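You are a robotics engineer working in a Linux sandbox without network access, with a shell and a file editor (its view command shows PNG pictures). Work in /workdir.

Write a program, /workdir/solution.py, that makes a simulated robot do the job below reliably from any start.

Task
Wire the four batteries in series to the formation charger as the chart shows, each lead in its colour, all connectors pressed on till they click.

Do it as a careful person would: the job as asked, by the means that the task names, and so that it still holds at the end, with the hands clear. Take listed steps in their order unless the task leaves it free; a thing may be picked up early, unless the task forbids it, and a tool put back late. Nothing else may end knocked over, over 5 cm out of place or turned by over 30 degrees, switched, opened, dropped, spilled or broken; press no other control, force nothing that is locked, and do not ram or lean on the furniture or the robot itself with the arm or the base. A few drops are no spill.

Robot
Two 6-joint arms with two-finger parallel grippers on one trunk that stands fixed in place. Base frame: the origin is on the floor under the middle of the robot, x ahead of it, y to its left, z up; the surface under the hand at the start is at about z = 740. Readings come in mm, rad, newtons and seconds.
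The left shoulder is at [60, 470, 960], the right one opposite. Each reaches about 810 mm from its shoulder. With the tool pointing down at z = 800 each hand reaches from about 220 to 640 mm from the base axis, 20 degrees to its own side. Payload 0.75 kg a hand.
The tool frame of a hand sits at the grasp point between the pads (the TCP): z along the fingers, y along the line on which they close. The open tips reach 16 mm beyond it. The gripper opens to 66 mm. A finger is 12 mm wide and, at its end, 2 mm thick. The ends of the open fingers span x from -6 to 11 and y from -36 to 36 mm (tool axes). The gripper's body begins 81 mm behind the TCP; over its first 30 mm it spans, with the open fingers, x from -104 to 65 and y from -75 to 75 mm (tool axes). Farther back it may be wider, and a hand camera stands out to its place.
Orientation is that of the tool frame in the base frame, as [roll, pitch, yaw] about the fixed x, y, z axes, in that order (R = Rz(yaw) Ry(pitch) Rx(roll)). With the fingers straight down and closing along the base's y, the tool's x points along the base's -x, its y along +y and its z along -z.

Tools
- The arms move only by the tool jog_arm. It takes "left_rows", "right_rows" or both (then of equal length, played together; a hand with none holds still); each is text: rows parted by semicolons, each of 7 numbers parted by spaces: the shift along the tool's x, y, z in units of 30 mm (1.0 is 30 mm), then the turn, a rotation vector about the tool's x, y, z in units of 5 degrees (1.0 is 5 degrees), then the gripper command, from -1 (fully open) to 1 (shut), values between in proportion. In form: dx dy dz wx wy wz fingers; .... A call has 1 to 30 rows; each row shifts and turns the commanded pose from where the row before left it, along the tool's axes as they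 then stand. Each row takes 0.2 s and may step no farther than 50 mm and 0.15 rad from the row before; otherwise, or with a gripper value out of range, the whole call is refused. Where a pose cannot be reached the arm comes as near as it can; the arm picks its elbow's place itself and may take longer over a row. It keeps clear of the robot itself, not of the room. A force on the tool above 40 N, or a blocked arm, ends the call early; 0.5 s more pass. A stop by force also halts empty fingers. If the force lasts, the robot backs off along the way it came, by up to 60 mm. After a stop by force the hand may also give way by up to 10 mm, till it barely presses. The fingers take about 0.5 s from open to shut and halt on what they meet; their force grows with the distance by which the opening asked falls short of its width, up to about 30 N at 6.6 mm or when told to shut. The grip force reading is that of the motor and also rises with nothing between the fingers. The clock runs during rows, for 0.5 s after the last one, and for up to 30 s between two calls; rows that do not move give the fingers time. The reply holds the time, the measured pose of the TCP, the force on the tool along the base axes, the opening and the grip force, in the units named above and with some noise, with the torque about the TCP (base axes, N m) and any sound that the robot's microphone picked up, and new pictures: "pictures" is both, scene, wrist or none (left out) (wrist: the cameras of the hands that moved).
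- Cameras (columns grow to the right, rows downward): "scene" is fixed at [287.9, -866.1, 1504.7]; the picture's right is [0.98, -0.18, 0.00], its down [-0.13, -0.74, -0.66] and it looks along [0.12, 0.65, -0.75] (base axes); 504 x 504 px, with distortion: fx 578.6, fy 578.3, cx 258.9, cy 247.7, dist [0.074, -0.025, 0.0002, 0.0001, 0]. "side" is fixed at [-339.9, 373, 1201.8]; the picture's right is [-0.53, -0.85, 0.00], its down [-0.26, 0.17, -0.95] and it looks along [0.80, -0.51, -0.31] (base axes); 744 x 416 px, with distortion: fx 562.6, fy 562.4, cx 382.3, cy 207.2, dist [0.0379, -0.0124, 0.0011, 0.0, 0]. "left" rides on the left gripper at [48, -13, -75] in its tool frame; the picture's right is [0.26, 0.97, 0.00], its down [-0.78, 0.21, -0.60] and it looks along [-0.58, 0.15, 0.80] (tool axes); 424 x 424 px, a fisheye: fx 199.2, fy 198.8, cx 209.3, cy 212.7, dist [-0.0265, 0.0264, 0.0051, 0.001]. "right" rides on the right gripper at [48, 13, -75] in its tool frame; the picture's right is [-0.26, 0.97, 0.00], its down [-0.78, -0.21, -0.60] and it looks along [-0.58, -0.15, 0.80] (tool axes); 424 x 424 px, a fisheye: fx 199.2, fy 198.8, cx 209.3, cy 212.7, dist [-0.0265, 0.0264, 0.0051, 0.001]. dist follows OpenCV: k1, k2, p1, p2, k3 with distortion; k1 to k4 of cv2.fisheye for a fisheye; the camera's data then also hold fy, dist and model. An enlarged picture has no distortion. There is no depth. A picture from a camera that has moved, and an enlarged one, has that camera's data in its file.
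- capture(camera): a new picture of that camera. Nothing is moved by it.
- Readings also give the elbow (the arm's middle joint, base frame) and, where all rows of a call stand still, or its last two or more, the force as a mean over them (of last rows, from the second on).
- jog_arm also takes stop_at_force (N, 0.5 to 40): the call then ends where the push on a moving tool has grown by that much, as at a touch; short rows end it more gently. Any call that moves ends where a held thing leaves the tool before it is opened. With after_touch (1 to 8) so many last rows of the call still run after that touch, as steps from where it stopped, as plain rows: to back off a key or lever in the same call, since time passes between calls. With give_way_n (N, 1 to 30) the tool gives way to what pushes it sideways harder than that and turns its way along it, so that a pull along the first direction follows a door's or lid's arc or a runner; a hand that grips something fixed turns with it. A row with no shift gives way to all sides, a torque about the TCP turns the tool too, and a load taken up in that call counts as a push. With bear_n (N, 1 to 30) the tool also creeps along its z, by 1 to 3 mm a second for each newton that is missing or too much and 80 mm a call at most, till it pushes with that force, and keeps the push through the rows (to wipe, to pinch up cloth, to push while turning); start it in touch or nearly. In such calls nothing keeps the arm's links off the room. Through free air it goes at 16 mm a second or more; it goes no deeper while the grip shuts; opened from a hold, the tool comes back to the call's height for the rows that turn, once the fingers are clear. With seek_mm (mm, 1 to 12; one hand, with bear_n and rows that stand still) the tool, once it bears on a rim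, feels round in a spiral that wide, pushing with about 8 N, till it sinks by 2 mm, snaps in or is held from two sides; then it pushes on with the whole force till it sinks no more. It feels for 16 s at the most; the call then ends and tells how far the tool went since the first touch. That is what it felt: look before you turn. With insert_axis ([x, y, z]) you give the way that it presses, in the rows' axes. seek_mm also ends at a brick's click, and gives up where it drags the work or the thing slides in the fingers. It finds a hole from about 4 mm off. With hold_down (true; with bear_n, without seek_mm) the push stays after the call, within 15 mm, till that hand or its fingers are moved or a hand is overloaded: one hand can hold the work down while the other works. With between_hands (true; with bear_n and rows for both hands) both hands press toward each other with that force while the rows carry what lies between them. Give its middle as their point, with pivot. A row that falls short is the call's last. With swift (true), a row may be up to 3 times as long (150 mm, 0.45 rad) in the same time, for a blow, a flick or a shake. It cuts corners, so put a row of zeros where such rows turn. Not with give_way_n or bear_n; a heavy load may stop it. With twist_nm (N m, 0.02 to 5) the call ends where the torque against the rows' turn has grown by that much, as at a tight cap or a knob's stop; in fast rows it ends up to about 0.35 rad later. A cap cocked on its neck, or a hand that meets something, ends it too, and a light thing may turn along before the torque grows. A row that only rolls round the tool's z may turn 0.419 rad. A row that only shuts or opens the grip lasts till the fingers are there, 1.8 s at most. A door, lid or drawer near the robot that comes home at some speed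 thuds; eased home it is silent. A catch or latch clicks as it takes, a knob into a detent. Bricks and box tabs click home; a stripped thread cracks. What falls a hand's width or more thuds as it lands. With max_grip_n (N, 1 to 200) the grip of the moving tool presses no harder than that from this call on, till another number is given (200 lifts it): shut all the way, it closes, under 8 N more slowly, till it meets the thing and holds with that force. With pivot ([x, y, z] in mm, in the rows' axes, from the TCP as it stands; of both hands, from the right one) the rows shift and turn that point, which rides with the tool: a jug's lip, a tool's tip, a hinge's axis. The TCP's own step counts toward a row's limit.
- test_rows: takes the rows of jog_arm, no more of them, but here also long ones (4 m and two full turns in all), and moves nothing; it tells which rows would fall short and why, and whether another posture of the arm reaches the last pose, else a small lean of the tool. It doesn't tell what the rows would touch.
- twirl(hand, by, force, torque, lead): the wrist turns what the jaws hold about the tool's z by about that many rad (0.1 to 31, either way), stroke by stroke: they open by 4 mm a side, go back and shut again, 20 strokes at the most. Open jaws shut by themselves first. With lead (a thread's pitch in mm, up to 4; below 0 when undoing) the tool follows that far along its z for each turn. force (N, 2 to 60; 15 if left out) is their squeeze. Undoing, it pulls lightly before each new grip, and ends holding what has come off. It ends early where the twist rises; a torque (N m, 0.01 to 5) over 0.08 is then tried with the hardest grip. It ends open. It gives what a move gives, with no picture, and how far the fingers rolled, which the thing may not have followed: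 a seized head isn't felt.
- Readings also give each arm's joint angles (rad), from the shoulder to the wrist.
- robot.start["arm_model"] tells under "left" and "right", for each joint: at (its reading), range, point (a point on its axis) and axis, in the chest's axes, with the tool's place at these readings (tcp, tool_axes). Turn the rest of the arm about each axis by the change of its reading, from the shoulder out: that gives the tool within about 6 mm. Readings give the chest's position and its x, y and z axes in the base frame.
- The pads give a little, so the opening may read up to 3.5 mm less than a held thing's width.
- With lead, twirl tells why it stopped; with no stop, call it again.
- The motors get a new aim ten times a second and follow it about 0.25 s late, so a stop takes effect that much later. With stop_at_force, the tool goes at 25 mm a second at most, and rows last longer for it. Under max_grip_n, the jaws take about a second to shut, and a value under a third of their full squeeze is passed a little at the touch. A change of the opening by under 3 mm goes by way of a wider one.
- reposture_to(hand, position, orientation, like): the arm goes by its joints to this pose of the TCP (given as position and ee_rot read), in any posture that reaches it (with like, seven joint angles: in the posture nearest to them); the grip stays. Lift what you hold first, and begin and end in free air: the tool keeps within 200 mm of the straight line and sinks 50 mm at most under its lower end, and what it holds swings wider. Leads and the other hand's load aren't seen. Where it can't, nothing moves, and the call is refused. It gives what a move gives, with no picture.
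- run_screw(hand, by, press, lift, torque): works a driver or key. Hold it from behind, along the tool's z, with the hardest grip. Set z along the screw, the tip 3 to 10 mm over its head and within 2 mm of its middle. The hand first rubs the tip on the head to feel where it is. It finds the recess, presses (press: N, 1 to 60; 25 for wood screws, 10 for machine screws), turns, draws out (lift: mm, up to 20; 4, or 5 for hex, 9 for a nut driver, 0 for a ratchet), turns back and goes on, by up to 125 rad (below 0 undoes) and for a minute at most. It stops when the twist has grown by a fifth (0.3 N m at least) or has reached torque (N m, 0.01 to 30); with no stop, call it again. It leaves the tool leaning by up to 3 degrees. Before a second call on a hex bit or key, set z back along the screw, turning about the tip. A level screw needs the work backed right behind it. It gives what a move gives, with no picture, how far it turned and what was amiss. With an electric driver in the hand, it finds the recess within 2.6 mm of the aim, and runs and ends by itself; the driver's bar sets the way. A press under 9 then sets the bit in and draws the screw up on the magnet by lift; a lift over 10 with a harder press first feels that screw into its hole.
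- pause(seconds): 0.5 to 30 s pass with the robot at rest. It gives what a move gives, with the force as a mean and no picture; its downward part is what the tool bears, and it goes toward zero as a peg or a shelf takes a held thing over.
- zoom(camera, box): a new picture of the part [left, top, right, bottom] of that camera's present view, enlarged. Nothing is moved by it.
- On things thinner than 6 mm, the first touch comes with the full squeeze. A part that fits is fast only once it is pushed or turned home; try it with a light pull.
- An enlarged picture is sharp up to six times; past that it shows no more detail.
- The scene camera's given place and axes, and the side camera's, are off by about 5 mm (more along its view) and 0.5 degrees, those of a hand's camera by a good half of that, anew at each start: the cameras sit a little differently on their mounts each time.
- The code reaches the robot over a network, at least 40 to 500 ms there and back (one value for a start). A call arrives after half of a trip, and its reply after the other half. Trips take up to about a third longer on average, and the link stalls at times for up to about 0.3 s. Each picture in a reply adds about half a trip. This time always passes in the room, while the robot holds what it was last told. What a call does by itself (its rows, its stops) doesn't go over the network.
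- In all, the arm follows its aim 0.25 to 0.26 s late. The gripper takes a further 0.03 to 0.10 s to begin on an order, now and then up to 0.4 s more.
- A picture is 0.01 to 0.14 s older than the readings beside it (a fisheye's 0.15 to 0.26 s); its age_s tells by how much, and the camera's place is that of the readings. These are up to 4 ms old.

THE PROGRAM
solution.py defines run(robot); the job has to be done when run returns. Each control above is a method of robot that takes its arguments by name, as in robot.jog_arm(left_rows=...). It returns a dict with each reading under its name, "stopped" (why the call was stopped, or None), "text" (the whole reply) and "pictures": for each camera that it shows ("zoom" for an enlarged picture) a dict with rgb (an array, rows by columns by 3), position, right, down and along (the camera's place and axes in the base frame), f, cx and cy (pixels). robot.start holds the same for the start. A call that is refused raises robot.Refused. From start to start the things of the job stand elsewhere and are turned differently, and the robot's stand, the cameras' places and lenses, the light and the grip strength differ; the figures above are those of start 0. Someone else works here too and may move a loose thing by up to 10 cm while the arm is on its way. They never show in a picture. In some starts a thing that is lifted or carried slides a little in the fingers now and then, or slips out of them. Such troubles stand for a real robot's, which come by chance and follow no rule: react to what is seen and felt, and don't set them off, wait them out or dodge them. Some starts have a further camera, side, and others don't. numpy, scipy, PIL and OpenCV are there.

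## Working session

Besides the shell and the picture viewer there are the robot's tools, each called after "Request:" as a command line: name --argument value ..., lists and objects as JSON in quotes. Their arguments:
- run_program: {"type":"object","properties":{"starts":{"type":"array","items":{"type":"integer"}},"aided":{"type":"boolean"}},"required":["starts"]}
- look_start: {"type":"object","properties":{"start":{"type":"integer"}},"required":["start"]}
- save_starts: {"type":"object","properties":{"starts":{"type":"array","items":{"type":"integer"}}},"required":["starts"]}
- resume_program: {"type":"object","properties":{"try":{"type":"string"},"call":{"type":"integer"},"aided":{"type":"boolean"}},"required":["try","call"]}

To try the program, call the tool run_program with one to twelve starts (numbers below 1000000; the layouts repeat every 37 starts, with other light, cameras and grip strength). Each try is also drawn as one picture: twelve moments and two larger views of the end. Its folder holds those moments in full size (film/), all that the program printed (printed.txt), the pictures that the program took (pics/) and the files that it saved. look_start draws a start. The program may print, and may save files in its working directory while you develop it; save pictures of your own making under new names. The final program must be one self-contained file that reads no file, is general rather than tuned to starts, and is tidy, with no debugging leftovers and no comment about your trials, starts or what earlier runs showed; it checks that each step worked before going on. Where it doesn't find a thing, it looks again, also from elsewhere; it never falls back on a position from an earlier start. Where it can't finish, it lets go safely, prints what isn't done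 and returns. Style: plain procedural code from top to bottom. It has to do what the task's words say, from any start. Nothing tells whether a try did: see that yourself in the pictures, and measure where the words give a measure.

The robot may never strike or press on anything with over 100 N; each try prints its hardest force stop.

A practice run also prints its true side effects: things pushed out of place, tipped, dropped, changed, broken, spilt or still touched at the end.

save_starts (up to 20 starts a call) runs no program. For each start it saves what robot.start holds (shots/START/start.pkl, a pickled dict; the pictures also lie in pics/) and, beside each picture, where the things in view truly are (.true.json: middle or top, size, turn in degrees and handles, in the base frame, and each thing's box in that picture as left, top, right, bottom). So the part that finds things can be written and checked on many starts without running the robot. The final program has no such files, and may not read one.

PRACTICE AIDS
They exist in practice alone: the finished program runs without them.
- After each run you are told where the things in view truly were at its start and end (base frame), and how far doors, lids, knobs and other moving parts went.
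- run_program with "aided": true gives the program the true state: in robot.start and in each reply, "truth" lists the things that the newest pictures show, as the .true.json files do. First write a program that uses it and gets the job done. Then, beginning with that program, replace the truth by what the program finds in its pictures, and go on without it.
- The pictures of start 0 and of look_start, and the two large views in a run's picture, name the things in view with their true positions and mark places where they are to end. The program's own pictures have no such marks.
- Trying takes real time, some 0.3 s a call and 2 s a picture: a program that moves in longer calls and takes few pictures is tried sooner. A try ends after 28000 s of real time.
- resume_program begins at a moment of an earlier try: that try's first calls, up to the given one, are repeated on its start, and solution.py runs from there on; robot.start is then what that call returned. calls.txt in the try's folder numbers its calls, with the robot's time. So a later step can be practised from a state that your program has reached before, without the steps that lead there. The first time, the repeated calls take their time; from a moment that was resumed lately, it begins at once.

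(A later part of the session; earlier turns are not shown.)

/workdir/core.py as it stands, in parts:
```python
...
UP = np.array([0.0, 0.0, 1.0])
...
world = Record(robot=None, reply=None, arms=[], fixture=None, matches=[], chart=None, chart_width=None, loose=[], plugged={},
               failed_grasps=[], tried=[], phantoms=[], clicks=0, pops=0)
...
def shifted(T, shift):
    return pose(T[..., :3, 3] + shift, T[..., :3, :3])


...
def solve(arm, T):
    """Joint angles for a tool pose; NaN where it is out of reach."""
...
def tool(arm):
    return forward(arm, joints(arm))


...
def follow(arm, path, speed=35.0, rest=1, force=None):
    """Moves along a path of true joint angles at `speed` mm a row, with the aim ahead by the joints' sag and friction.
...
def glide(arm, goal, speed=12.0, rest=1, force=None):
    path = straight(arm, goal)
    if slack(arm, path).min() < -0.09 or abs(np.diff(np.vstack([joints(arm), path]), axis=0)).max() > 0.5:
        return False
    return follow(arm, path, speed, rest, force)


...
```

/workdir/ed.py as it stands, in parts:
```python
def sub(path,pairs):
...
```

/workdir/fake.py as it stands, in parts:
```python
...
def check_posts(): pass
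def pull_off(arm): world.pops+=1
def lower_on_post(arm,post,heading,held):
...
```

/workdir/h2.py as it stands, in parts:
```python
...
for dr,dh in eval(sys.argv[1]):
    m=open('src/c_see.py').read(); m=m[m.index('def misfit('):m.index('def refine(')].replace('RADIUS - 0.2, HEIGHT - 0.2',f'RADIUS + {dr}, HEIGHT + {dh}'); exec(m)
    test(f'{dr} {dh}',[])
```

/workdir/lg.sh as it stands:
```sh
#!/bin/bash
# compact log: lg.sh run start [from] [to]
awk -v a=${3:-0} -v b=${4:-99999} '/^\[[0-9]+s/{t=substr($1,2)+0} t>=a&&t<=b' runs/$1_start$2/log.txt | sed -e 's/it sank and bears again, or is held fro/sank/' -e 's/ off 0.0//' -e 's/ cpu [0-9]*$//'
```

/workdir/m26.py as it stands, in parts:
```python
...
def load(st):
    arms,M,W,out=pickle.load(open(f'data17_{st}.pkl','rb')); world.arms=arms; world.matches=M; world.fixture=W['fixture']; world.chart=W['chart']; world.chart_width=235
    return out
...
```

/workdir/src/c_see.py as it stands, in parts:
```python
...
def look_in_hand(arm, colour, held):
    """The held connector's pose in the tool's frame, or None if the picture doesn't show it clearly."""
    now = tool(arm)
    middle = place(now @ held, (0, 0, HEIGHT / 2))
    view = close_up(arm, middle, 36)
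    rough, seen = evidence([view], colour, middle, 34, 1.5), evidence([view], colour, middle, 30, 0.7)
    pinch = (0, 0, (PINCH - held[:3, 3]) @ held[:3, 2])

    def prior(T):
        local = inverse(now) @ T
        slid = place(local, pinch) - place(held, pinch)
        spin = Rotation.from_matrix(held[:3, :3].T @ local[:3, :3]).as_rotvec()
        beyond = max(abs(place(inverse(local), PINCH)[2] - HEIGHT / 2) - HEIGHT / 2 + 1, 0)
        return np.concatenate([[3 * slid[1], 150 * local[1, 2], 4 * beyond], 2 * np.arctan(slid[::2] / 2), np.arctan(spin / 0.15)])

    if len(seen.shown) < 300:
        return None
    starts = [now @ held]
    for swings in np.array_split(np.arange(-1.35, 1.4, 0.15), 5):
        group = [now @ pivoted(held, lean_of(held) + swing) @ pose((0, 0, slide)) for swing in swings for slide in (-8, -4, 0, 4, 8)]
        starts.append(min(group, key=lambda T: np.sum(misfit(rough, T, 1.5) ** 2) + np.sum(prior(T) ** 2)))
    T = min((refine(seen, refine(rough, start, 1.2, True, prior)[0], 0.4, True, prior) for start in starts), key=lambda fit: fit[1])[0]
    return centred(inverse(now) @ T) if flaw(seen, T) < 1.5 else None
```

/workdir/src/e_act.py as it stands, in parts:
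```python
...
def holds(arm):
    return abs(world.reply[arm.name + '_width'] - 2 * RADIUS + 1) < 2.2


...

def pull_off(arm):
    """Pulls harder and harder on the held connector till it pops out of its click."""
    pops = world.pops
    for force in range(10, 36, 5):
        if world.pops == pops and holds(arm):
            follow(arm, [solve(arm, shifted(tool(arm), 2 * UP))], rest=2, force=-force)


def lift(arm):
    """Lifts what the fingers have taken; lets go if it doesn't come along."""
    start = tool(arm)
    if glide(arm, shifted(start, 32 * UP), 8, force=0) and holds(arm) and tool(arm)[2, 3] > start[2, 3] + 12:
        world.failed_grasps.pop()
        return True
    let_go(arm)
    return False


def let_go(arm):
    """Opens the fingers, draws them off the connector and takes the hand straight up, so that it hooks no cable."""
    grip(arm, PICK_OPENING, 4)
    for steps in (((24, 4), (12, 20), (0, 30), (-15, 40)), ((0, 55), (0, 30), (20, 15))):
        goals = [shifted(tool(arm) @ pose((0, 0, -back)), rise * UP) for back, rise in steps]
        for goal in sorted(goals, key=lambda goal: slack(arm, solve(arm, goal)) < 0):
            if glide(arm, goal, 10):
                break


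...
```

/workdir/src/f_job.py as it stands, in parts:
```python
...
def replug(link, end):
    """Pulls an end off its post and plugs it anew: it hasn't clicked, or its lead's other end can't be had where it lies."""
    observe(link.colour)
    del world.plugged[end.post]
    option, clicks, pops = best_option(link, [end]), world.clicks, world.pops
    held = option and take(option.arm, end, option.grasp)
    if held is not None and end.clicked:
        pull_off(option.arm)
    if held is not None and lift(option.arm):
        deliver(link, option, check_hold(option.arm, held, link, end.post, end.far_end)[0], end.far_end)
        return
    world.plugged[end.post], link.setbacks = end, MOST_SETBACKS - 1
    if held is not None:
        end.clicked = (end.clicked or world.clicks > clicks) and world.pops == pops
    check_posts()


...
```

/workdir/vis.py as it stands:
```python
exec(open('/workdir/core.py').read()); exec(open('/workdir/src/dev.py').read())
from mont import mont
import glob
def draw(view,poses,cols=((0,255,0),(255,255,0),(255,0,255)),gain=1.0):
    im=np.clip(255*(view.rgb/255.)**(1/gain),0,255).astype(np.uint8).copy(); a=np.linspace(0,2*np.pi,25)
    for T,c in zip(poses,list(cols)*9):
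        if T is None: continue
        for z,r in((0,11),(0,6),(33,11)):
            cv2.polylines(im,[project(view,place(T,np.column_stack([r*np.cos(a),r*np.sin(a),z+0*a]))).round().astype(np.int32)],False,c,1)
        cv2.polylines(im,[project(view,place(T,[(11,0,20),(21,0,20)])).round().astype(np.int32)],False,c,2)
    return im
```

```bash
cd /workdir && ./lg.sh 031 196 1040 1400 | cut -c1-200 | grep -v "lower_on\|bear_down\|^      (" ; grep -h "NONE of\|lift FAILED\|take FAILED" runs/031_*/log.txt -H | cut -c1-100
```

```text
[1057s #451] observe black
      bla (-41.6,-325.1,752.2) tilt 94 top@-165 boot@131/82 flaw 0.20 -> (array([ -77., -178.]), 5.8, True)
      bla (-98.1,-200.6,753.6) tilt 101 top@168 boot@74/-20 flaw 0.34 -> (array([-62., -36.]), 5.8, True)
      bla (-76.5,-177.8,750.9) tilt 89 top@-122 boot@148/19 flaw 0.54 -> (array([ -42., -325.]), 5.8, True)
[1057s #451] best_option 1.84+0.00 right [ -98. -201.] A- lean 51 s 30.2 around -105  anchor [-62. -36.] 
[1089s #457] examine True (-100.3,-202.3,751.2) tilt 92 top@161 boot@70/-24 flaw 0.13 views 3 | true [-102. -202.  751.] err [ 1.7 -0.3  0.2] tilt 90 yaw 70.0 
[1089s #457] best_option 1.77+0.00 right [-100. -202.] A- lean 44 s 30.2 around -112  anchor [-62. -36.] 
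[1101s #461] last_look [-0.5 -0.4  0.2] 
[1112s #468] grip 0 -> 20.9 
[1112s #468] take lean 45 s 30.4 off 0.6 around -112 q [ 0.83  0.57  2.26 -1.65  0.75  2.66] 
[1120s #472] lift FAILED 
[1139s #484] observe black
      bla (-42.2,-324.4,752.1) tilt 93 top@-164 boot@114/73 flaw 0.19 -> (array([-105., -192.]), 1.0, True)
      bla (-104.7,-191.7,751.2) tilt 89 top@138 boot@48/-7 flaw 0.27 -> (array([ -42., -324.]), 1.0, True)
      bla (-85.7,-181.2,750.3) tilt 90 top@-102 boot@168/12 flaw 0.43 -> (array([-62., -36.]), 1.0, True)
[1139s #484] best_option NONE of 0 
[1170s #496] observe black
      bla (-42.2,-324.3,751.5) tilt 91 top@-164 boot@110/74 flaw 0.16 -> (array([ -83., -181.]), 1.3, True)
      bla (-104.4,-191.9,751.2) tilt 89 top@137 boot@47/-7 flaw 0.27 -> (array([-62., -36.]), 1.3, True)
      bla (-83.2,-180.5,751.1) tilt 92 top@90 boot@-179/-22 flaw 0.46 -> (array([ -42., -324.]), 1.3, True)
[1170s #496] best_option 0.13+1.35 right [-62. -36.] B+ lean 0 s 11.0 around -0  anchor [ -23. -235.]
[1212s #514] grip 0 -> 20.9 
[1212s #514] take lean -0 s 11.4 off 1.3 around 0 q [0.69 0.7  1.21 0.   1.24 2.52] 
[1214s #516] !! jog_arm None pop
[1215s #516] pull_off pops 1 F [ 0.1  0.4 -3.8] 
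[1220s #519] look_in_hand lean 1 s 10.5 off 2.3 around -16 mouth moved [-1.3 -0.  -0.9] now (-122.4,-36.9,832.1) tilt 1 top@108 boot@-88/1 | true [-123.  -37.  832.] err [0.6 0.1 0.1] tilt 2 yaw -90.0
[1228s #520] lay True from [ -98. -201.] to [ -23. -235.] root at [ -24. -237.  973.] 
[1246s #532] settle 2.3 1.6 [0.8 1.  4.5] [0.7 1.4 4.3] [1.1 2.4 3.9] [-0.7  2.3 -1.5] [-0.5 -1.7 -5. ] [-1.1 -1.9 -4.8] [-1.8 -2.  -4.5] F [-3.7, -2.4, 0.0]
[1264s #536] plug B+ OFF 
[1268s #538] look_in_hand lean -0 s 9.7 off 11.6 around -23 mouth moved [-9.  -0.  -0.7] now (-124.9,-67.8,834.6) tilt 1 top@-168 boot@-83/-0 | true [-124.  -65.  838.] err [-0.9 -2.8 -3.4] tilt 4 yaw
[1298s #553] plug B+ CLICKED 
[1298s #553] replug done B+
[1319s #565] observe black
      bla (-61.5,-291.0,751.9) tilt 92 top@-153 boot@119/53 flaw 0.23 -> (array([ -33., -200.]), 0.8, True)
      bla (-32.7,-200.4,754.1) tilt 70 top@-150 boot@-17/61 flaw 0.27 -> (array([ -62., -291.]), 0.8, True)
      bla (-5.5,-179.7,752.9) tilt 83 top@-91 boot@-175/-40 flaw 0.44 -> (array([-62., -36.]), 0.8, True)
[1319s #565] best_option NONE of 0 
[1348s #577] observe black
      bla (-61.3,-291.3,750.9) tilt 90 top@-153 boot@117/52 flaw 0.20 -> (array([  -6., -180.]), 7.5, True)
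      bla (-32.4,-200.8,750.5) tilt 90 top@-159 boot@111/31 flaw 0.35 -> (array([-62., -36.]), 7.5, True)
      bla (-5.9,-180.4,750.5) tilt 90 top@-89 boot@1/83 flaw 0.45 -> (array([ -61., -291.]), 7.5, True)
[1348s #577] best_option 0.12+1.97 right [-62. -36.] A- lean 0 s 11.0 around 158  anchor [-143. -135.] 
[1381s #585] grip 0 -> 21.3 
[1381s #585] take lean -0 s 10.8 off 0.2 around 158 q [ 0.7   0.7   1.2   0.    1.24 -1.14] 
[1382s #587] !! jog_arm None pop
[1384s #587] pull_off pops 2 F [ 3.8  3.3 -1.9] 
[1389s #590] look_in_hand lean -5 s 9.9 off 0.4 around 156 mouth moved [ 1.4 -0.  -1. ] now (-128.3,-67.6,830.3) tilt 5 top@94 boot@-51/4 | true [-129.  -66.  830.] err [ 0.7 -1.6  0.3] tilt 6 yaw -49
runs/031_start189/log.txt:[1047s #478] best_option NONE of 1 
runs/031_start189/log.txt:[1374s #613] take FAILED 
runs/031_start196/log.txt:[1120s #472] lift FAILED 
runs/031_start196/log.txt:[1139s #484] best_option NONE of 0 
runs/031_start196/log.txt:[1319s #565] best_option NONE of 0 
runs/031_start196/log.txt:[1537s #663] take FAILED 
runs/031_start197/log.txt:[1608s #627] lift FAILED 
runs/031_start198/log.txt:[1194s #519] take FAILED 
runs/031_start200/log.txt:[661s #278] take FAILED 
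runs/031_start200/log.txt:[871s #365] best_option NONE of 1 
runs/031_start200/log.txt:[1100s #470] take FAILED 
runs/031_start200/log.txt:[1114s #480] best_option NONE of 1 
runs/031_start212/log.txt:[830s #347] best_option NONE of 0 
runs/031_start212/log.txt:[965s #402] best_option NONE of 0 
runs/031_start215/log.txt:[1042s #494] take FAILED 
runs/031_start218/log.txt:[661s #331] take FAILED 
runs/031_start218/log.txt:[742s #367] take FAILED 
```

```bash
cd /workdir && grep -c "lift FAILED" runs/028_*/log.txt runs/027_*/log.txt | awk -F: '{s+=$2} END {print "lift failures before the test:", s}'; cp -r src src_v7 && python3 - <<'E'
from ed import sub
sub('src/e_act.py',[
(("def pull_off(arm):","def let_go("),'''def pull_off(arm):
    """Pulls harder and harder on the held connector till it pops out of its click; tells whether it did."""
    pops = world.pops
    for force in range(10, 36, 5):
        if world.pops == pops and holds(arm):
            follow(arm, [solve(arm, shifted(tool(arm), 2 * UP))], rest=2, force=-force)
    return world.pops > pops


def lift(arm):
    """Lifts what the fingers have taken; lets go if it doesn't come along."""
    if glide(arm, shifted(tool(arm), 32 * UP), 8, force=0) and holds(arm):
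        world.failed_grasps.pop()
        return True
    let_go(arm)
    return False


''')])
sub('src/f_job.py',[("""    if held is not None and end.clicked:
        pull_off(option.arm)
    if held is not None and lift(option.arm):
""","""    if held is not None and end.clicked and not pull_off(option.arm):
        let_go(option.arm)
    elif held is not None and lift(option.arm):
""")])
sub('src/c_see.py',[("np.array_split(np.arange(-1.35, 1.4, 0.15), 5)","np.array_split(np.arange(-3.0, 3.1, 0.15), 11)")])
sub('fake.py',[("def pull_off(arm): world.pops+=1","def pull_off(arm): world.pops+=1; return True")])
E
./build.sh; export OMP_NUM_THREADS=1; (python3 h6.py 'runs/028_start*/*_hand.pkl' > /tmp/a.txt &) ; python3 h6.py 'runs/031_start*/*_hand.pkl'; cat /tmp/a.txt
```

```text
lift failures before the test: 5
031_start189/0210_hand.pkl ['lean -83 err 2.5 dtilt -11', 'lean -83 err 2.5 dtilt -11'] 2.5s
031_start189/0217_hand.pkl ['lean -80 err 2.2 dtilt -12', 'lean -80 err 2.2 dtilt -12'] 2.4s
031_start189/0443_hand.pkl ['lean -40 err 1.2 dtilt -12', 'lean -40 err 1.2 dtilt -12'] 2.2s
031_start196/0538_hand.pkl ['lean -0 err 4.5 dtilt -3', 'lean -0 err 4.5 dtilt -3'] 2.7s
031_start196/0706_hand.pkl ['lean -13 err 6.4 dtilt -13', 'lean -13 err 6.4 dtilt -13'] 2.4s
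031_start196/0830_hand.pkl ['lean -10 err 4.4 dtilt -37', 'lean 137 err 2.2 dtilt 0'] 2.2s
031_start196/0841_hand.pkl ['lean -26 err 1.5 dtilt -87', 'lean -26 err 1.5 dtilt -87'] 2.2s
031_start196/0851_hand.pkl ['lean -29 err 2.0 dtilt -125', 'lean -29 err 2.0 dtilt -125'] 2.5s
031_start197/0175_hand.pkl ['lean -76 err 9.2 dtilt -0', 'lean -76 err 9.2 dtilt -0'] 2.4s
031_start197/0430_hand.pkl ['lean 50 err 5.8 dtilt 4', 'lean 50 err 5.8 dtilt 4'] 3.8s
031_start198/0115_hand.pkl ['lean -17 err 4.3 dtilt -3', 'lean -17 err 4.3 dtilt -3'] 2.9s
031_start198/0125_hand.pkl ['lean -46 err 5.2 dtilt 2', 'lean -46 err 5.2 dtilt 2'] 2.2s
031_start200/0239_hand.pkl ['lean -23 err 2.7 dtilt -11', 'lean -23 err 2.7 dtilt -11'] 2.4s
031_start200/0318_hand.pkl ['lean 101 err 1.7 dtilt -27', 'lean 135 err 2.4 dtilt 7'] 2.4s
031_start200/0325_hand.pkl ['lean 114 err 0.9 dtilt -13', 'lean 134 err 2.4 dtilt 7'] 2.9s
031_start200/0412_hand.pkl ['lean 62 err 9.6 dtilt 13', 'lean 62 err 9.6 dtilt 13'] 3.8s
031_start200/0425_hand.pkl ['lean 30 err 4.2 dtilt 2', 'lean 30 err 4.2 dtilt 2'] 3.0s
031_start200/0702_hand.pkl ['lean 77 err 6.3 dtilt 39', 'lean 77 err 6.3 dtilt 39'] 2.8s
031_start202/0326_hand.pkl ['lean -69 err 0.6 dtilt 3', 'lean -62 err 0.7 dtilt -3'] 2.1s
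031_start204/0164_hand.pkl ['lean -82 err 4.2 dtilt 15', 'lean -82 err 4.2 dtilt 15'] 2.6s
031_start204/0498_hand.pkl ['lean -110 err 4.6 dtilt 44', 'lean -111 err 5.0 dtilt 45'] 2.4s
031_start218/0263_hand.pkl ['lean -88 err 1.4 dtilt 11', 'lean -88 err 1.4 dtilt 11'] 2.4s
028_start151/0300_hand.pkl ['lean 9 err 1.6 dtilt -0', 'lean 9 err 1.8 dtilt -0'] 3.4s
028_start153/0638_hand.pkl ['lean 54 err 6.1 dtilt -13', 'lean 57 err 4.7 dtilt -10'] 4.0s
028_start159/0447_hand.pkl ['lean 72 err 3.5 dtilt 11', 'lean 72 err 3.5 dtilt 11'] 3.3s
028_start159/0449_hand.pkl ['lean 72 err 3.9 dtilt 10', 'lean -25 err 13.7 dtilt 39'] 3.5s
028_start159/0451_hand.pkl ['lean 74 err 4.1 dtilt 12', 'lean -24 err 13.7 dtilt 39'] 3.3s
028_start167/0487_hand.pkl ['lean -8 err 1.2 dtilt -14', 'lean -111 err 3.5 dtilt 88'] 2.6s
028_start167/0498_hand.pkl ['lean 5 err 1.9 dtilt -45', 'lean 58 err 1.2 dtilt -1'] 2.6s
028_start175/0162_hand.pkl ['lean 48 err 9.8 dtilt -6', 'lean 51 err 3.0 dtilt -3'] 3.2s
028_start175/0164_hand.pkl ['lean 47 err 9.4 dtilt -6', 'lean 51 err 2.3 dtilt -3'] 2.6s
028_start175/0166_hand.pkl ['lean 46 err 9.7 dtilt -7', 'lean 51 err 2.7 dtilt -2'] 3.6s
028_start175/0168_hand.pkl ['lean 47 err 9.9 dtilt -7', 'lean 51 err 2.6 dtilt -3'] 2.7s
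028_start175/0837_hand.pkl ['lean -99 err 2.3 dtilt 16', 'lean -99 err 2.3 dtilt 16'] 2.3s
028_start175/0839_hand.pkl ['lean -100 err 1.5 dtilt 17', 'lean -100 err 1.5 dtilt 17'] 2.1s
028_start175/0841_hand.pkl ['lean -100 err 2.4 dtilt 17', 'lean -100 err 2.4 dtilt 17'] 2.2s
028_start175/0843_hand.pkl ['lean -98 err 1.9 dtilt 15', 'lean -98 err 1.9 dtilt 15'] 3.4s
```

```bash
cd /workdir && ls shots | sort -n | tr '\n' ' '; cat > chk.py <<'E'
import json,cv2,numpy as np,glob
F=json.load(open('fixes.json')); tiles=[];tops=[]
def proj(c,P):
    R=np.array([c['right'],c['down'],c['along']]); l=(P-np.array(c['position']))@R.T; x=l[:,:2]/l[:,2:]; r=(x**2).sum(1,keepdims=True); d=c.get('dist',[0,0])
    return x*(1+d[0]*r+d[1]*r*r)*c['f']+[c['cx'],c['cy']]
for s in range(37):
    im=cv2.imread(f'shots/{s}/pics/000_scene.png'); c=json.load(open(f'shots/{s}/pics/000_scene.json')); x0,y0=F[str(s)]
    P=np.array([(-110,330,830),(110,330,830),(110,-170,830),(-110,-170,830)],float)+(x0,y0,0)
    M=cv2.getPerspectiveTransform(proj(c,P).astype(np.float32),np.float32([(0,0),(110,0),(110,250),(0,250)]))
    t=cv2.warpPerspective(im,M,(110,250),flags=cv2.INTER_CUBIC); cv2.putText(t,str(s),(2,12),0,.45,(0,255,255),1); tops.append(t)
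tops+=[tops[0]*0]*2
cv2.imwrite('view/b.png',np.vstack([np.hstack(tops[k:k+13]) for k in range(0,39,13)]))
E
python3 chk.py
```

```text
0 1 2 3 4 5 6 7 8 9 10 11 12 13 14 15 16 17 18 19 20 21 22 23 24 25 26 27 28 29 30 31 32 33 34 35 36 37 38 39 
```

View /workdir/view/b.png

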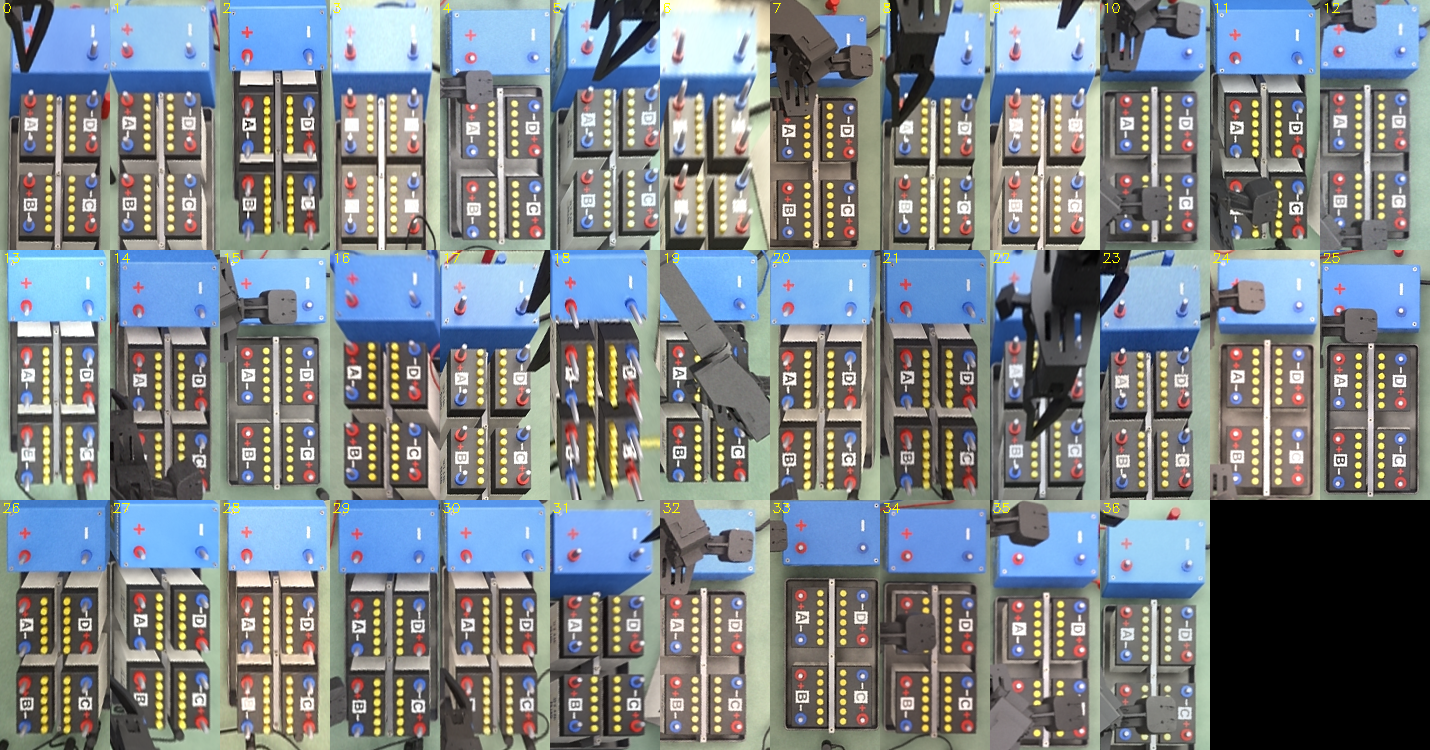

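```bash
cd /workdir && wc -l src/*.py && cat build.sh && grep -n "def look_in_hand" -A95 src/*.py | cut -c1-190
```

```text
   384 src/a_base.py
   129 src/b_air.py
   147 src/b_cal.py
   411 src/c_see.py
   271 src/d_plan.py
    27 src/dev.py
   283 src/e_act.py
   150 src/exp.py
   194 src/f_job.py
   139 src/hooks.py
    19 src/x1.py
   151 src/x2.py
    39 src/x3.py
    36 src/z_run.py
  2380 total
#!/bin/bash
# ./build.sh         -> dev build (core + run + dev hooks);  ./build.sh X.py -> core + run + dev + X.py ; ./build.sh final
cd /workdir/src; cat [a-y]_*.py > ../core.py
if [ "$1" = final ]; then cat ../core.py z_run.py > ../solution.py; else cat ../core.py z_run.py dev.py ${1:-hooks.py} > ../solution.py; fi
python3 -m pyflakes ../solution.py 2>/dev/null | head; python3 -c "import ast;ast.parse(open('../solution.py').read())"
src/c_see.py:389:def look_in_hand(arm, colour, held):
src/c_see.py-390-    """The held connector's pose in the tool's frame, or None if the picture doesn't show it clearly."""
src/c_see.py-391-    now = tool(arm)
src/c_see.py-392-    middle = place(now @ held, (0, 0, HEIGHT / 2))
src/c_see.py-393-    view = close_up(arm, middle, 36)
src/c_see.py-394-    rough, seen = evidence([view], colour, middle, 34, 1.5), evidence([view], colour, middle, 30, 0.7)
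src/c_see.py-395-    pinch = (0, 0, (PINCH - held[:3, 3]) @ held[:3, 2])
src/c_see.py-396-
src/c_see.py-397-    def prior(T):
src/c_see.py-398-        local = inverse(now) @ T
src/c_see.py-399-        slid = place(local, pinch) - place(held, pinch)
src/c_see.py-400-        spin = Rotation.from_matrix(held[:3, :3].T @ local[:3, :3]).as_rotvec()
src/c_see.py-401-        beyond = max(abs(place(inverse(local), PINCH)[2] - HEIGHT / 2) - HEIGHT / 2 + 1, 0)
src/c_see.py-402-        return np.concatenate([[3 * slid[1], 150 * local[1, 2], 4 * beyond], 2 * np.arctan(slid[::2] / 2), np.arctan(spin / 0.15)])
src/c_see.py-403-
src/c_see.py-404-    if len(seen.shown) < 300:
src/c_see.py-405-        return None
src/c_see.py-406-    starts = [now @ held]
src/c_see.py-407-    for swings in np.array_split(np.arange(-3.0, 3.1, 0.15), 11):
src/c_see.py-408-        group = [now @ pivoted(held, lean_of(held) + swing) @ pose((0, 0, slide)) for swing in swings for slide in (-8, -4, 0, 4, 8)]
src/c_see.py-409-        starts.append(min(group, key=lambda T: np.sum(misfit(rough, T, 1.5) ** 2) + np.sum(prior(T) ** 2)))
src/c_see.py-410-    T = min((refine(seen, refine(rough, start, 1.2, True, prior)[0], 0.4, True, prior) for start in starts), key=lambda fit: fit[1])[0]
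src/c_see.py-411-    return centred(inverse(now) @ T) if flaw(seen, T) < 1.5 else None
```

```bash
cd /workdir && cat h6.py && ls runs | tail -40
```

```text
import sys,glob
exec(open('vis.py').read())
ims=[]
for f in sorted(glob.glob(sys.argv[1])):
    v,col,h,r,T=restore(f); classify(v); globals()['close_up']=lambda *a:v
    t0=time.time(); g=look_in_hand(v.arm,col,h); out=[]
    o=np.append(np.round((world.fixture[:2,3]-(25,0))/50)*50+(25,0),0); bad=False
    for x in (r,g):
        if x is None: out.append('None'); continue
        P=tool(v.arm)@x; l=place(inverse(world.fixture),place(P,(0,0,16.5))); t=min(T,key=lambda t:norm(t['centre']-o-l))
        e=norm(l-t['centre']+o); dt=np.degrees(np.arccos(P[2,2]))-t['tilt']; bad|=e>4 or abs(dt)>9
        out.append(f"lean {np.degrees(lean_of(x)):.0f} err {e:.1f} dtilt {dt:.0f}")
    if bad or out[0]!=out[1]: print(f[5:],out,f'{time.time()-t0:.1f}s',flush=True)
    if bad: ims.append(draw(v,[None if x is None else tool(v.arm)@x for x in (h,r,g)],gain=1.5))
if ims: 
    ims=[cv2.resize(i,(330,330)) for i in ims[:16]]; ims+=[ims[0]*0]*(-len(ims)%4)
    cv2.imwrite('view/a.png',np.vstack([np.hstack(ims[k:k+4]) for k in range(0,len(ims),4)])[...,::-1])
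026_start67
026_start70
027_start100
027_start101
027_start102
027_start103
027_start104
027_start105
027_start106
027_start107
027_start108
027_start109
027_start110
027_start112
028_start148
028_start149
028_start151
028_start152
028_start153
028_start159
028_start162
028_start164
028_start167
028_start175
028_start181
028_start183
029_start175
030_start175
031_start189
031_start196
031_start197
031_start198
031_start200
031_start202
031_start204
031_start207
031_start212
031_start215
031_start218
031_start221
```

```bash
cd /workdir && cat src/a_base.py
```

```text
"""Wires four batteries in series to the formation charger.

Each arm first calibrates itself on the batteries' yellow vent caps. Then the program looks for the
connectors, picks them up one by one, presses each on its post till it clicks and checks the result.
Lengths are in mm and angles in rad; a pose is a 4 x 4 matrix.
"""
from types import SimpleNamespace as Record

import cv2
import numpy as np
from scipy.optimize import least_squares
from scipy.spatial import cKDTree
from scipy.spatial.transform import Rotation

TABLE = 740.0

# The battery tray and the charger, in their own frame: its origin is on the floor under the tray's middle.
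CAPS = np.array([(x, side * (31.3 + 19.5 * k), 829.2) for x in (-23, 23) for side in (-1, 1) for k in range(6)])
POSTS = {'A+': (-62, 124), 'A-': (-62, 36), 'B+': (-62, -36), 'B-': (-62, -124), 'C+': (62, -124),
         'C-': (62, -36), 'D+': (62, 36), 'D-': (62, 124), 'charger+': (-62, 220), 'charger-': (62, 220)}
POST_TOP, POST_FOOT, SEAT = 843.0, 828.5, 830.0
LINKS = [Record(colour=colour, posts=posts, outward=np.radians(outward), spots=None, setbacks=0, clearings=0) for colour, posts, outward in (
    ('blue', ('D-', 'charger-'), 0), ('red', ('charger+', 'A+'), 180),
    ('black', ('C-', 'D+'), 0), ('black', ('A-', 'B+'), 180), ('black', ('B-', 'C+'), -90))]
LOOKOUTS = {'right': [(-110, -170), (0, -200), (120, -170), (170, -340), (20, -370), (-120, -340)],
            'left': [(-115, 250), (-110, 410), (0, 335), (90, 420), (120, 250)],
            'strips': [(-120, -30), (-120, 130), (140, 130), (140, -30)]}
BLOCKS = [((-97, -162, TABLE), (97, 162, 777)), ((-84, -136, TABLE), (84, 136, 826)),
          ((-30, -150, TABLE), (30, 150, 831)), ((-98, 186, TABLE), (98, 314, 827))]
BENCH = (-188, -470), (420, 485)
NEIGHBOURS = [((-200, -900, 0), (500, -474, 775)), ((70, -900, 0), (500, -520, 870)), ((240, -1100, 0), (500, -595, 1010)),
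              ((-200, 540, 0), (500, 900, 770)), ((-200, 600, 0), (500, 1000, 900))]

# A connector, in its own frame: z runs from the mouth to the top, x along the boot that holds the cable.
RADIUS, HEIGHT, BOOT_LEVEL, BOOT_RADIUS, BOOT_END = 11.0, 33.0, 20.0, 3.6, 21.0
CABLE_ROOT, CABLE_LENGTH, CABLE_HANGS = 18.0, 220.0, (24.0, 0.0, BOOT_LEVEL)
COLOURS = ('black', 'red', 'blue')
MOST_SETBACKS, PIVOT_COST, PATIENCE = 4, 1.2, 4200.0

# The arms
JOINT_LOW = np.array([-2.95, -1.70, 0.42, -2.95, 0.25, -2.95])
JOINT_HIGH = np.array([2.95, 1.21, 2.90, 2.95, 2.10, 2.95])
UPPER_ARM, FOREARM, HAND = np.array([60.0, 0.0, 300.0]), 300.0, 199.7
JOINT_SAG = np.array([0.0, 4.0, 2.5, 11.0, 5.0, 0.0]) / 1e5
JOINT_PLAY = np.array([0.002, 0.013, 0.007, 0.0015, 0.0022, 0.0022])
JOINT_STIFFNESS = np.array([76e3, 275e3, 300e3, 50e3, 115e3, 30e3])
DOWN = np.diag([-1.0, 1.0, -1.0])
UP = np.array([0.0, 0.0, 1.0])
FULL_OPENING, PICK_OPENING = 66.0, 31.0
PINCH, TOP_PINCH = np.array([2.9, 0.0, 12.7]), 30.2
HEADINGS = np.radians(np.arange(0, 360, 7.5))
FINGER_DEPTHS = [0, 4, 9, 15, 22, 32, 43, 55, 68, 80]

world = Record(robot=None, reply=None, arms=[], fixture=None, matches=[], chart=None, chart_width=None, loose=[], plugged={},
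               failed_grasps=[], tried=[], phantoms=[], clicks=0, pops=0)


# ---------------------------------------------------------------- geometry

def unit(v):
    return v / (np.linalg.norm(v, axis=-1, keepdims=True) + 1e-12)


def norm(v):
    return np.linalg.norm(v, axis=-1)


def turn(axis, angle):
    """Rotation matrices about the x, y or z axis (0, 1, 2)."""
    angle = np.asarray(angle, float)
    i, j = (axis + 1) % 3, (axis + 2) % 3
    R = np.zeros(angle.shape + (3, 3))
    R[..., axis, axis] = 1
    R[..., i, i] = R[..., j, j] = np.cos(angle)
    R[..., j, i] = np.sin(angle)
    R[..., i, j] = -np.sin(angle)
    return R


def pose(p=(0, 0, 0), R=np.eye(3)):
    p, R = np.asarray(p, float), np.asarray(R, float)
    T = np.zeros(np.broadcast_shapes(p.shape[:-1], R.shape[:-2]) + (4, 4))
    T[..., :3, :3], T[..., :3, 3], T[..., 3, 3] = R, p, 1
    return T


def inverse(T):
    R = np.swapaxes(T[..., :3, :3], -1, -2)
    return pose(-(R @ T[..., :3, 3:])[..., 0], R)


def nudge(x):
    """The pose that a shift and a rotation vector make."""
    return pose(x[:3], Rotation.from_rotvec(x[3:6]).as_matrix())


def place(T, points):
    """Points of T's frame, given in the outer frame."""
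    points = np.asarray(points, float)
    if points.ndim == 1:
        return T[..., :3, :3] @ points + T[..., :3, 3]
    return points @ np.swapaxes(T[..., :3, :3], -1, -2) + T[..., None, :3, 3]


def shifted(T, shift):
    return pose(T[..., :3, 3] + shift, T[..., :3, :3])


def shifted_to(points, z):
    return np.concatenate([points[..., :2], np.full(points.shape[:-1] + (1,), float(z))], -1)


def combinations(*values):
    return [v.ravel() for v in np.meshgrid(*values, indexing='ij')]


# ---------------------------------------------------------------- kinematics

def chain(arm, q):
    """The elbow's and the wrist's place and the tool's pose at these joint angles."""
    upper = turn(2, arm.side * q[..., 0]) @ turn(1, q[..., 1])
    fore = upper @ turn(1, q[..., 2])
    R = fore @ turn(2, arm.side * q[..., 3]) @ turn(1, q[..., 4]) @ turn(2, arm.side * q[..., 5])
    elbow = arm.shoulder + upper @ UPPER_ARM
    wrist = elbow + FOREARM * fore[..., 2]
    return elbow, wrist, pose(wrist + HAND * R[..., 2], R)


def forward(arm, q):
    return chain(arm, q)[2]


def solve(arm, T):
    """Joint angles for a tool pose; NaN where it is out of reach."""
    w = T[..., :3, 3] - HAND * T[..., :3, 2] - arm.shoulder
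    upper, bend = norm(UPPER_ARM), np.arctan2(UPPER_ARM[0], UPPER_ARM[2])
    azimuth = np.arctan2(w[..., 1], w[..., 0])
    cosine = (norm(w) ** 2 - upper ** 2 - FOREARM ** 2) / (2 * upper * FOREARM)
    elbow = np.arccos(np.where(abs(cosine) <= 1, cosine, np.nan))
    lift = np.arctan2(norm(w[..., :2]), w[..., 2]) - np.arctan2(FOREARM * np.sin(elbow), upper + FOREARM * np.cos(elbow))
    M = np.swapaxes(turn(2, azimuth) @ turn(1, lift + elbow), -1, -2) @ T[..., :3, :3]
    return np.stack([arm.side * azimuth, lift - bend, elbow + bend, arm.side * np.arctan2(M[..., 1, 2], M[..., 0, 2]),
                     np.arccos(np.clip(M[..., 2, 2], -1, 1)), arm.side * np.arctan2(M[..., 2, 1], -M[..., 2, 0])], -1)


def slack(arm, q):
    """How far the joints are from their limits; negative where a pose can't be taken."""
    read = q - arm.offset
    return np.nan_to_num(np.minimum(read - JOINT_LOW, JOINT_HIGH - read).min(-1), nan=-1.0)


def jacobian(arm, q):
    T, moved = forward(arm, q), forward(arm, q + 1e-5 * np.eye(6))
    spin = Rotation.from_matrix(moved[:, :3, :3] @ T[:3, :3].T).as_rotvec()
    return np.hstack([moved[:, :3, 3] - T[:3, 3], spin]).T / 1e-5


def sag(arm, q):
    """How far the motors' aim has to lead for the hand's weight."""
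    height = place(forward(arm, q + 1e-4 * np.eye(7, 6)), (0, 0, -130))[:, 2]
    return JOINT_SAG * (height[:6] - height[6]) / 1e-4


def new_arm(name, start):
    side = -1 if name == 'left' else 1
    right, along = unit(np.array([-0.256 * side, 0.9667, 0])), unit(np.array([-0.5768, -0.1527 * side, 0.8025]))
    down = unit(np.cross(along, right))
    mount = pose((48.2, 12.7 * side, -75), np.column_stack([np.cross(down, along), down, along]))
    shoulder = np.add(start['chest position'], start['arm_model'][name]['point'][1]).round()
    return Record(name=name, side=side, shoulder=shoulder, mount=mount, mount_error=np.zeros(6), offset=np.zeros(6),
                  read=None, aim=None, way=np.zeros(6), lead=np.zeros(6), play=JOINT_PLAY.copy(), opening=FULL_OPENING,
                  optics=None, parked=False, table_colour=np.array([157.0, 175.0, 152.0]))


def joints(arm):
    """The true joint angles."""
    return arm.read + arm.offset


def tool(arm):
    return forward(arm, joints(arm))


# ---------------------------------------------------------------- motion

def note(reply):
    """Takes in the readings of a reply."""
    world.reply = reply
    world.clicks += 'snap' in str(reply.get('heard'))
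    world.pops += 'pop' in str(reply.get('heard'))
    for arm in world.arms:
        R = Rotation.from_euler('xyz', reply[arm.name + '_ee_rot']).as_matrix()
        given = np.delete(reply[arm.name + '_joint angles'], 2)
        q = solve(arm, pose(reply[arm.name + '_position'], R))
        arm.read = q if np.all(abs(q - given) < 0.03) else given
    return reply


def resume(arm):
    """Sets the commanded pose anew, to where the arm stands."""
    reply = world.reply
    arm.aim, arm.way, arm.lead = arm.read, np.zeros(6), np.zeros(6)
    try:
        note(world.robot.reposture_to(hand=arm.name, position=reply[arm.name + '_position'], orientation=reply[arm.name + '_ee_rot'],
                                      like=reply[arm.name + '_joint angles']))
    except world.robot.Refused:
        arm.aim = arm.read + sag(arm, arm.read)


def jog(arm, rows, **options):
    """Runs these rows and tells whether they all ran. A stop or a search leaves the commanded pose where the arm stands."""
    try:
        stopped = note(world.robot.jog_arm(**{arm.name + '_rows': ';'.join(rows)}, **options))['stopped']
    except world.robot.Refused:
        resume(arm)
        return False
    if stopped or options:
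        arm.aim, arm.way, arm.lead = arm.read, np.zeros(6), np.zeros(6)
    return not stopped


def send(arm, aims, rest=1):
    """Jogs through these motor aims, one a row; tells whether all rows ran."""
    fingers, arm.parked = f'{1 - 2 * arm.opening / FULL_OPENING:.3f}', False
    rows = []
    for aim in aims:
        step = inverse(forward(arm, arm.aim)) @ forward(arm, aim)
        spin = Rotation.from_matrix(step[:3, :3]).as_rotvec()
        parts = int(max(norm(step[:3, 3]) / 48, norm(spin) / 0.145)) + 1
        for part in range(parts):
            shift = Rotation.from_rotvec(-spin * part / parts).apply(step[:3, 3]) / parts
            rows.append(' '.join(f'{v:.5f}' for v in [*shift / 30, *np.degrees(spin / parts) / 5]) + ' ' + fingers)
        arm.aim = aim
    rows += ['0 0 0 0 0 0 ' + fingers] * rest
    return all(jog(arm, rows[first:first + 30]) for first in range(0, len(rows), 30))


def follow(arm, path, speed=35.0, rest=1, force=None):
    """Moves along a path of true joint angles at `speed` mm a row, with the aim ahead by the joints' sag and friction.

    A move in touch with something gives the `force` to bear down with; a move in free air teaches how far ahead to aim.
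    """
    if not np.isfinite(path).all():
        return False
    path, way = np.vstack([joints(arm), path]), arm.way
    T = forward(arm, path)
    spin = Rotation.from_matrix(np.swapaxes(T[:-1, :3, :3], 1, 2) @ T[1:, :3, :3]).magnitude()
    length = np.maximum(np.maximum(norm(np.diff(T[:, :3, 3], axis=0)) / speed, spin / 0.13), abs(np.diff(path, axis=0)).max(1) / 0.15)
    length = np.concatenate([[0], np.cumsum(length + 1e-9)])
    marks = np.linspace(0, length[-1], int(length[-1]) + 2)
    path = np.column_stack([np.interp(marks, length, column) for column in path.T])
    push = -jacobian(arm, path[-1])[2] * force / JOINT_STIFFNESS if force else 0
    aims = []
    for step, q in zip(np.diff(path, axis=0), path[1:]):
        arm.way = np.where(abs(step) > 0.0003, np.sign(step), arm.way)
        aims.append(q - arm.offset + sag(arm, q) + arm.lead + arm.way * arm.play + push)
    if not send(arm, aims, rest):
        return False
    if force is None:
        if abs(path[-1] - path[0]).max() < 0.1:
            change = 0.3 * (arm.way * way < 0) * arm.way * np.clip(path[-1] - joints(arm), -0.01, 0.01)
            arm.play = np.clip(arm.play + change, 0.3 * JOINT_PLAY, 2.5 * JOINT_PLAY)
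        arm.lead = arm.aim - arm.read - sag(arm, joints(arm)) - arm.way * arm.play
        if abs(arm.lead).max() > 0.06:
            resume(arm)
    return True


def straight(arm, goal):
    """The joint path on which the tool goes straight to the pose `goal`."""
    start = tool(arm)
    spin = Rotation.from_matrix(start[:3, :3].T @ goal[:3, :3]).as_rotvec()
    part = np.linspace(0, 1, int(max(norm(goal[:3, 3] - start[:3, 3]) / 8, norm(spin) / 0.05)) + 2)[1:, None]
    return solve(arm, pose(start[:3, 3] + part * (goal[:3, 3] - start[:3, 3]), start[:3, :3] @ Rotation.from_rotvec(part * spin).as_matrix()))


def glide(arm, goal, speed=12.0, rest=1, force=None):
    path = straight(arm, goal)
    if slack(arm, path).min() < -0.09 or abs(np.diff(np.vstack([joints(arm), path]), axis=0)).max() > 0.5:
        return False
    return follow(arm, path, speed, rest, force)


def creep(arm, goal, point, force=None):
    """A fine step to `goal`, exact for a point of the tool; the wrist spares the stickier joints a change of direction."""
    q, now, weight = joints(arm), tool(arm), np.array([1, 1, 0.6, 40, 40, 40])
    J = jacobian(arm, q)
    J[:3] += np.cross(J[3:].T, now[:3, :3] @ point).T
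    error = weight * np.append(place(goal, point) - place(now, point), Rotation.from_matrix(goal[:3, :3] @ now[:3, :3].T).as_rotvec())
    J = weight[:, None] * J
    steps = [np.linalg.solve((J * free).T @ (J * free) + 30 * np.eye(6), (J * free).T @ error)
             for free in np.column_stack(combinations([1, 0], [1, 0], [1, 0], [1], [1], [1]))]
    costs = [norm(J @ step - error) + 0.35 * norm(J[:3] * arm.play * (step * arm.way < -0.0003)).sum() for step in steps]
    return follow(arm, [q + steps[np.argmin(costs)]], 4.0, 1, force)


def felt(arm):
    return np.array(world.reply[arm.name + '_ft_force'])


def settle(arm, goal, point, tolerance):
    """Corrects what the friction has left of the way to `goal`, unless something resists; tells how far off a point of the tool still is."""
    before = felt(arm)
    for tries in range(9):
        error = norm((place(tool(arm), point) - place(goal, point)) * (1, 1, 0.5))
        resisted = tries > 1 and norm(felt(arm) - before) > 15 and norm(felt(arm)) > 20
        if error < tolerance + 0.3 * max(tries - 2, 0) or tries == 8 or resisted or not creep(arm, goal, point):
            return error


def grip(arm, opening, rest=2):
    arm.opening = opening
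    send(arm, [], rest)
    return world.reply[arm.name + '_width']


# ---------------------------------------------------------------- cameras

def picture_of(arm, picture):
    """A picture of the hand's camera, with the joint angles and the opening at which it was taken."""
    axes = Rotation.from_matrix(np.column_stack([picture[k] for k in ('right', 'down', 'along')])).as_matrix()
    view = Record(arm=arm, rgb=np.asarray(picture['rgb']), read=arm.read, width=world.reply[arm.name + '_width'],
                  lens=inverse(forward(arm, arm.read) @ arm.mount) @ pose(picture['position'], axes),
                  focal=np.array([picture['f'], picture.get('fy', picture['f'])]), middle=np.array([picture['cx'], picture['cy']]) - 0.5,
                  fisheye=np.array(picture['dist']) if picture.get('model') == 'fisheye' else None)
    aim_view(view)
    return view


def aim_view(view):
    view.tool = forward(view.arm, view.read + view.arm.offset)
    view.pose = view.tool @ view.arm.mount @ nudge(view.arm.mount_error) @ view.lens


def capture(arm):
    view = picture_of(arm, world.robot.capture(camera=arm.name)['pictures'][arm.name])
    arm.optics = view
    return view


def close_up(arm, target, radius):
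    """An enlarged picture of the ball of this radius round `target`."""
    local = place(inverse(tool(arm) @ arm.mount @ nudge(arm.mount_error)), target)
    size = np.array(arm.optics.rgb.shape[1::-1])
    half = np.clip(arm.optics.focal[0] * radius / norm(local), 36, 120)
    middle = np.clip(pixels(arm.optics, local), half, size - half)
    box = [int(v) for v in (*(middle - half), *(middle + half))]
    return classify(picture_of(arm, world.robot.zoom(camera=arm.name, box=box)['pictures']['zoom']))


def bent(view, angle):
    k, square = view.fisheye, angle * angle
    return angle * (1 + square * (k[0] + square * (k[1] + square * (k[2] + square * k[3]))))


def pixels(view, local):
    """Where points given in the camera's axes lie in the picture."""
    if view.fisheye is None:
        return local[..., :2] / np.maximum(local[..., 2:], 1e-3) * view.focal + view.middle
    radius = norm(local[..., :2]) + 1e-9
    return local[..., :2] * (bent(view, np.arctan2(radius, local[..., 2])) / radius)[..., None] * view.focal + view.middle


def project(view, points):
    return pixels(view, (points - view.pose[:3, 3]) @ view.pose[:3, :3])


def rays(view, uv):
    """The directions, in the base frame, in which these pixels look."""
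    xy = (np.asarray(uv, float) - view.middle) / view.focal
    if view.fisheye is None:
        local = unit(np.concatenate([xy, np.ones_like(xy[..., :1])], -1))
    else:
        angles = np.linspace(0, 1.6, 400)
        angle = np.interp(norm(xy), bent(view, angles), angles)[..., None]
        local = np.concatenate([unit(xy) * np.sin(angle), np.cos(angle)], -1)
    return local @ view.pose[:3, :3].T


def on_level(view, uv, z):
    direction = rays(view, uv)
    return view.pose[:3, 3] + direction * ((z - view.pose[2, 3]) / np.minimum(direction[..., 2], -1e-3))[..., None]
```

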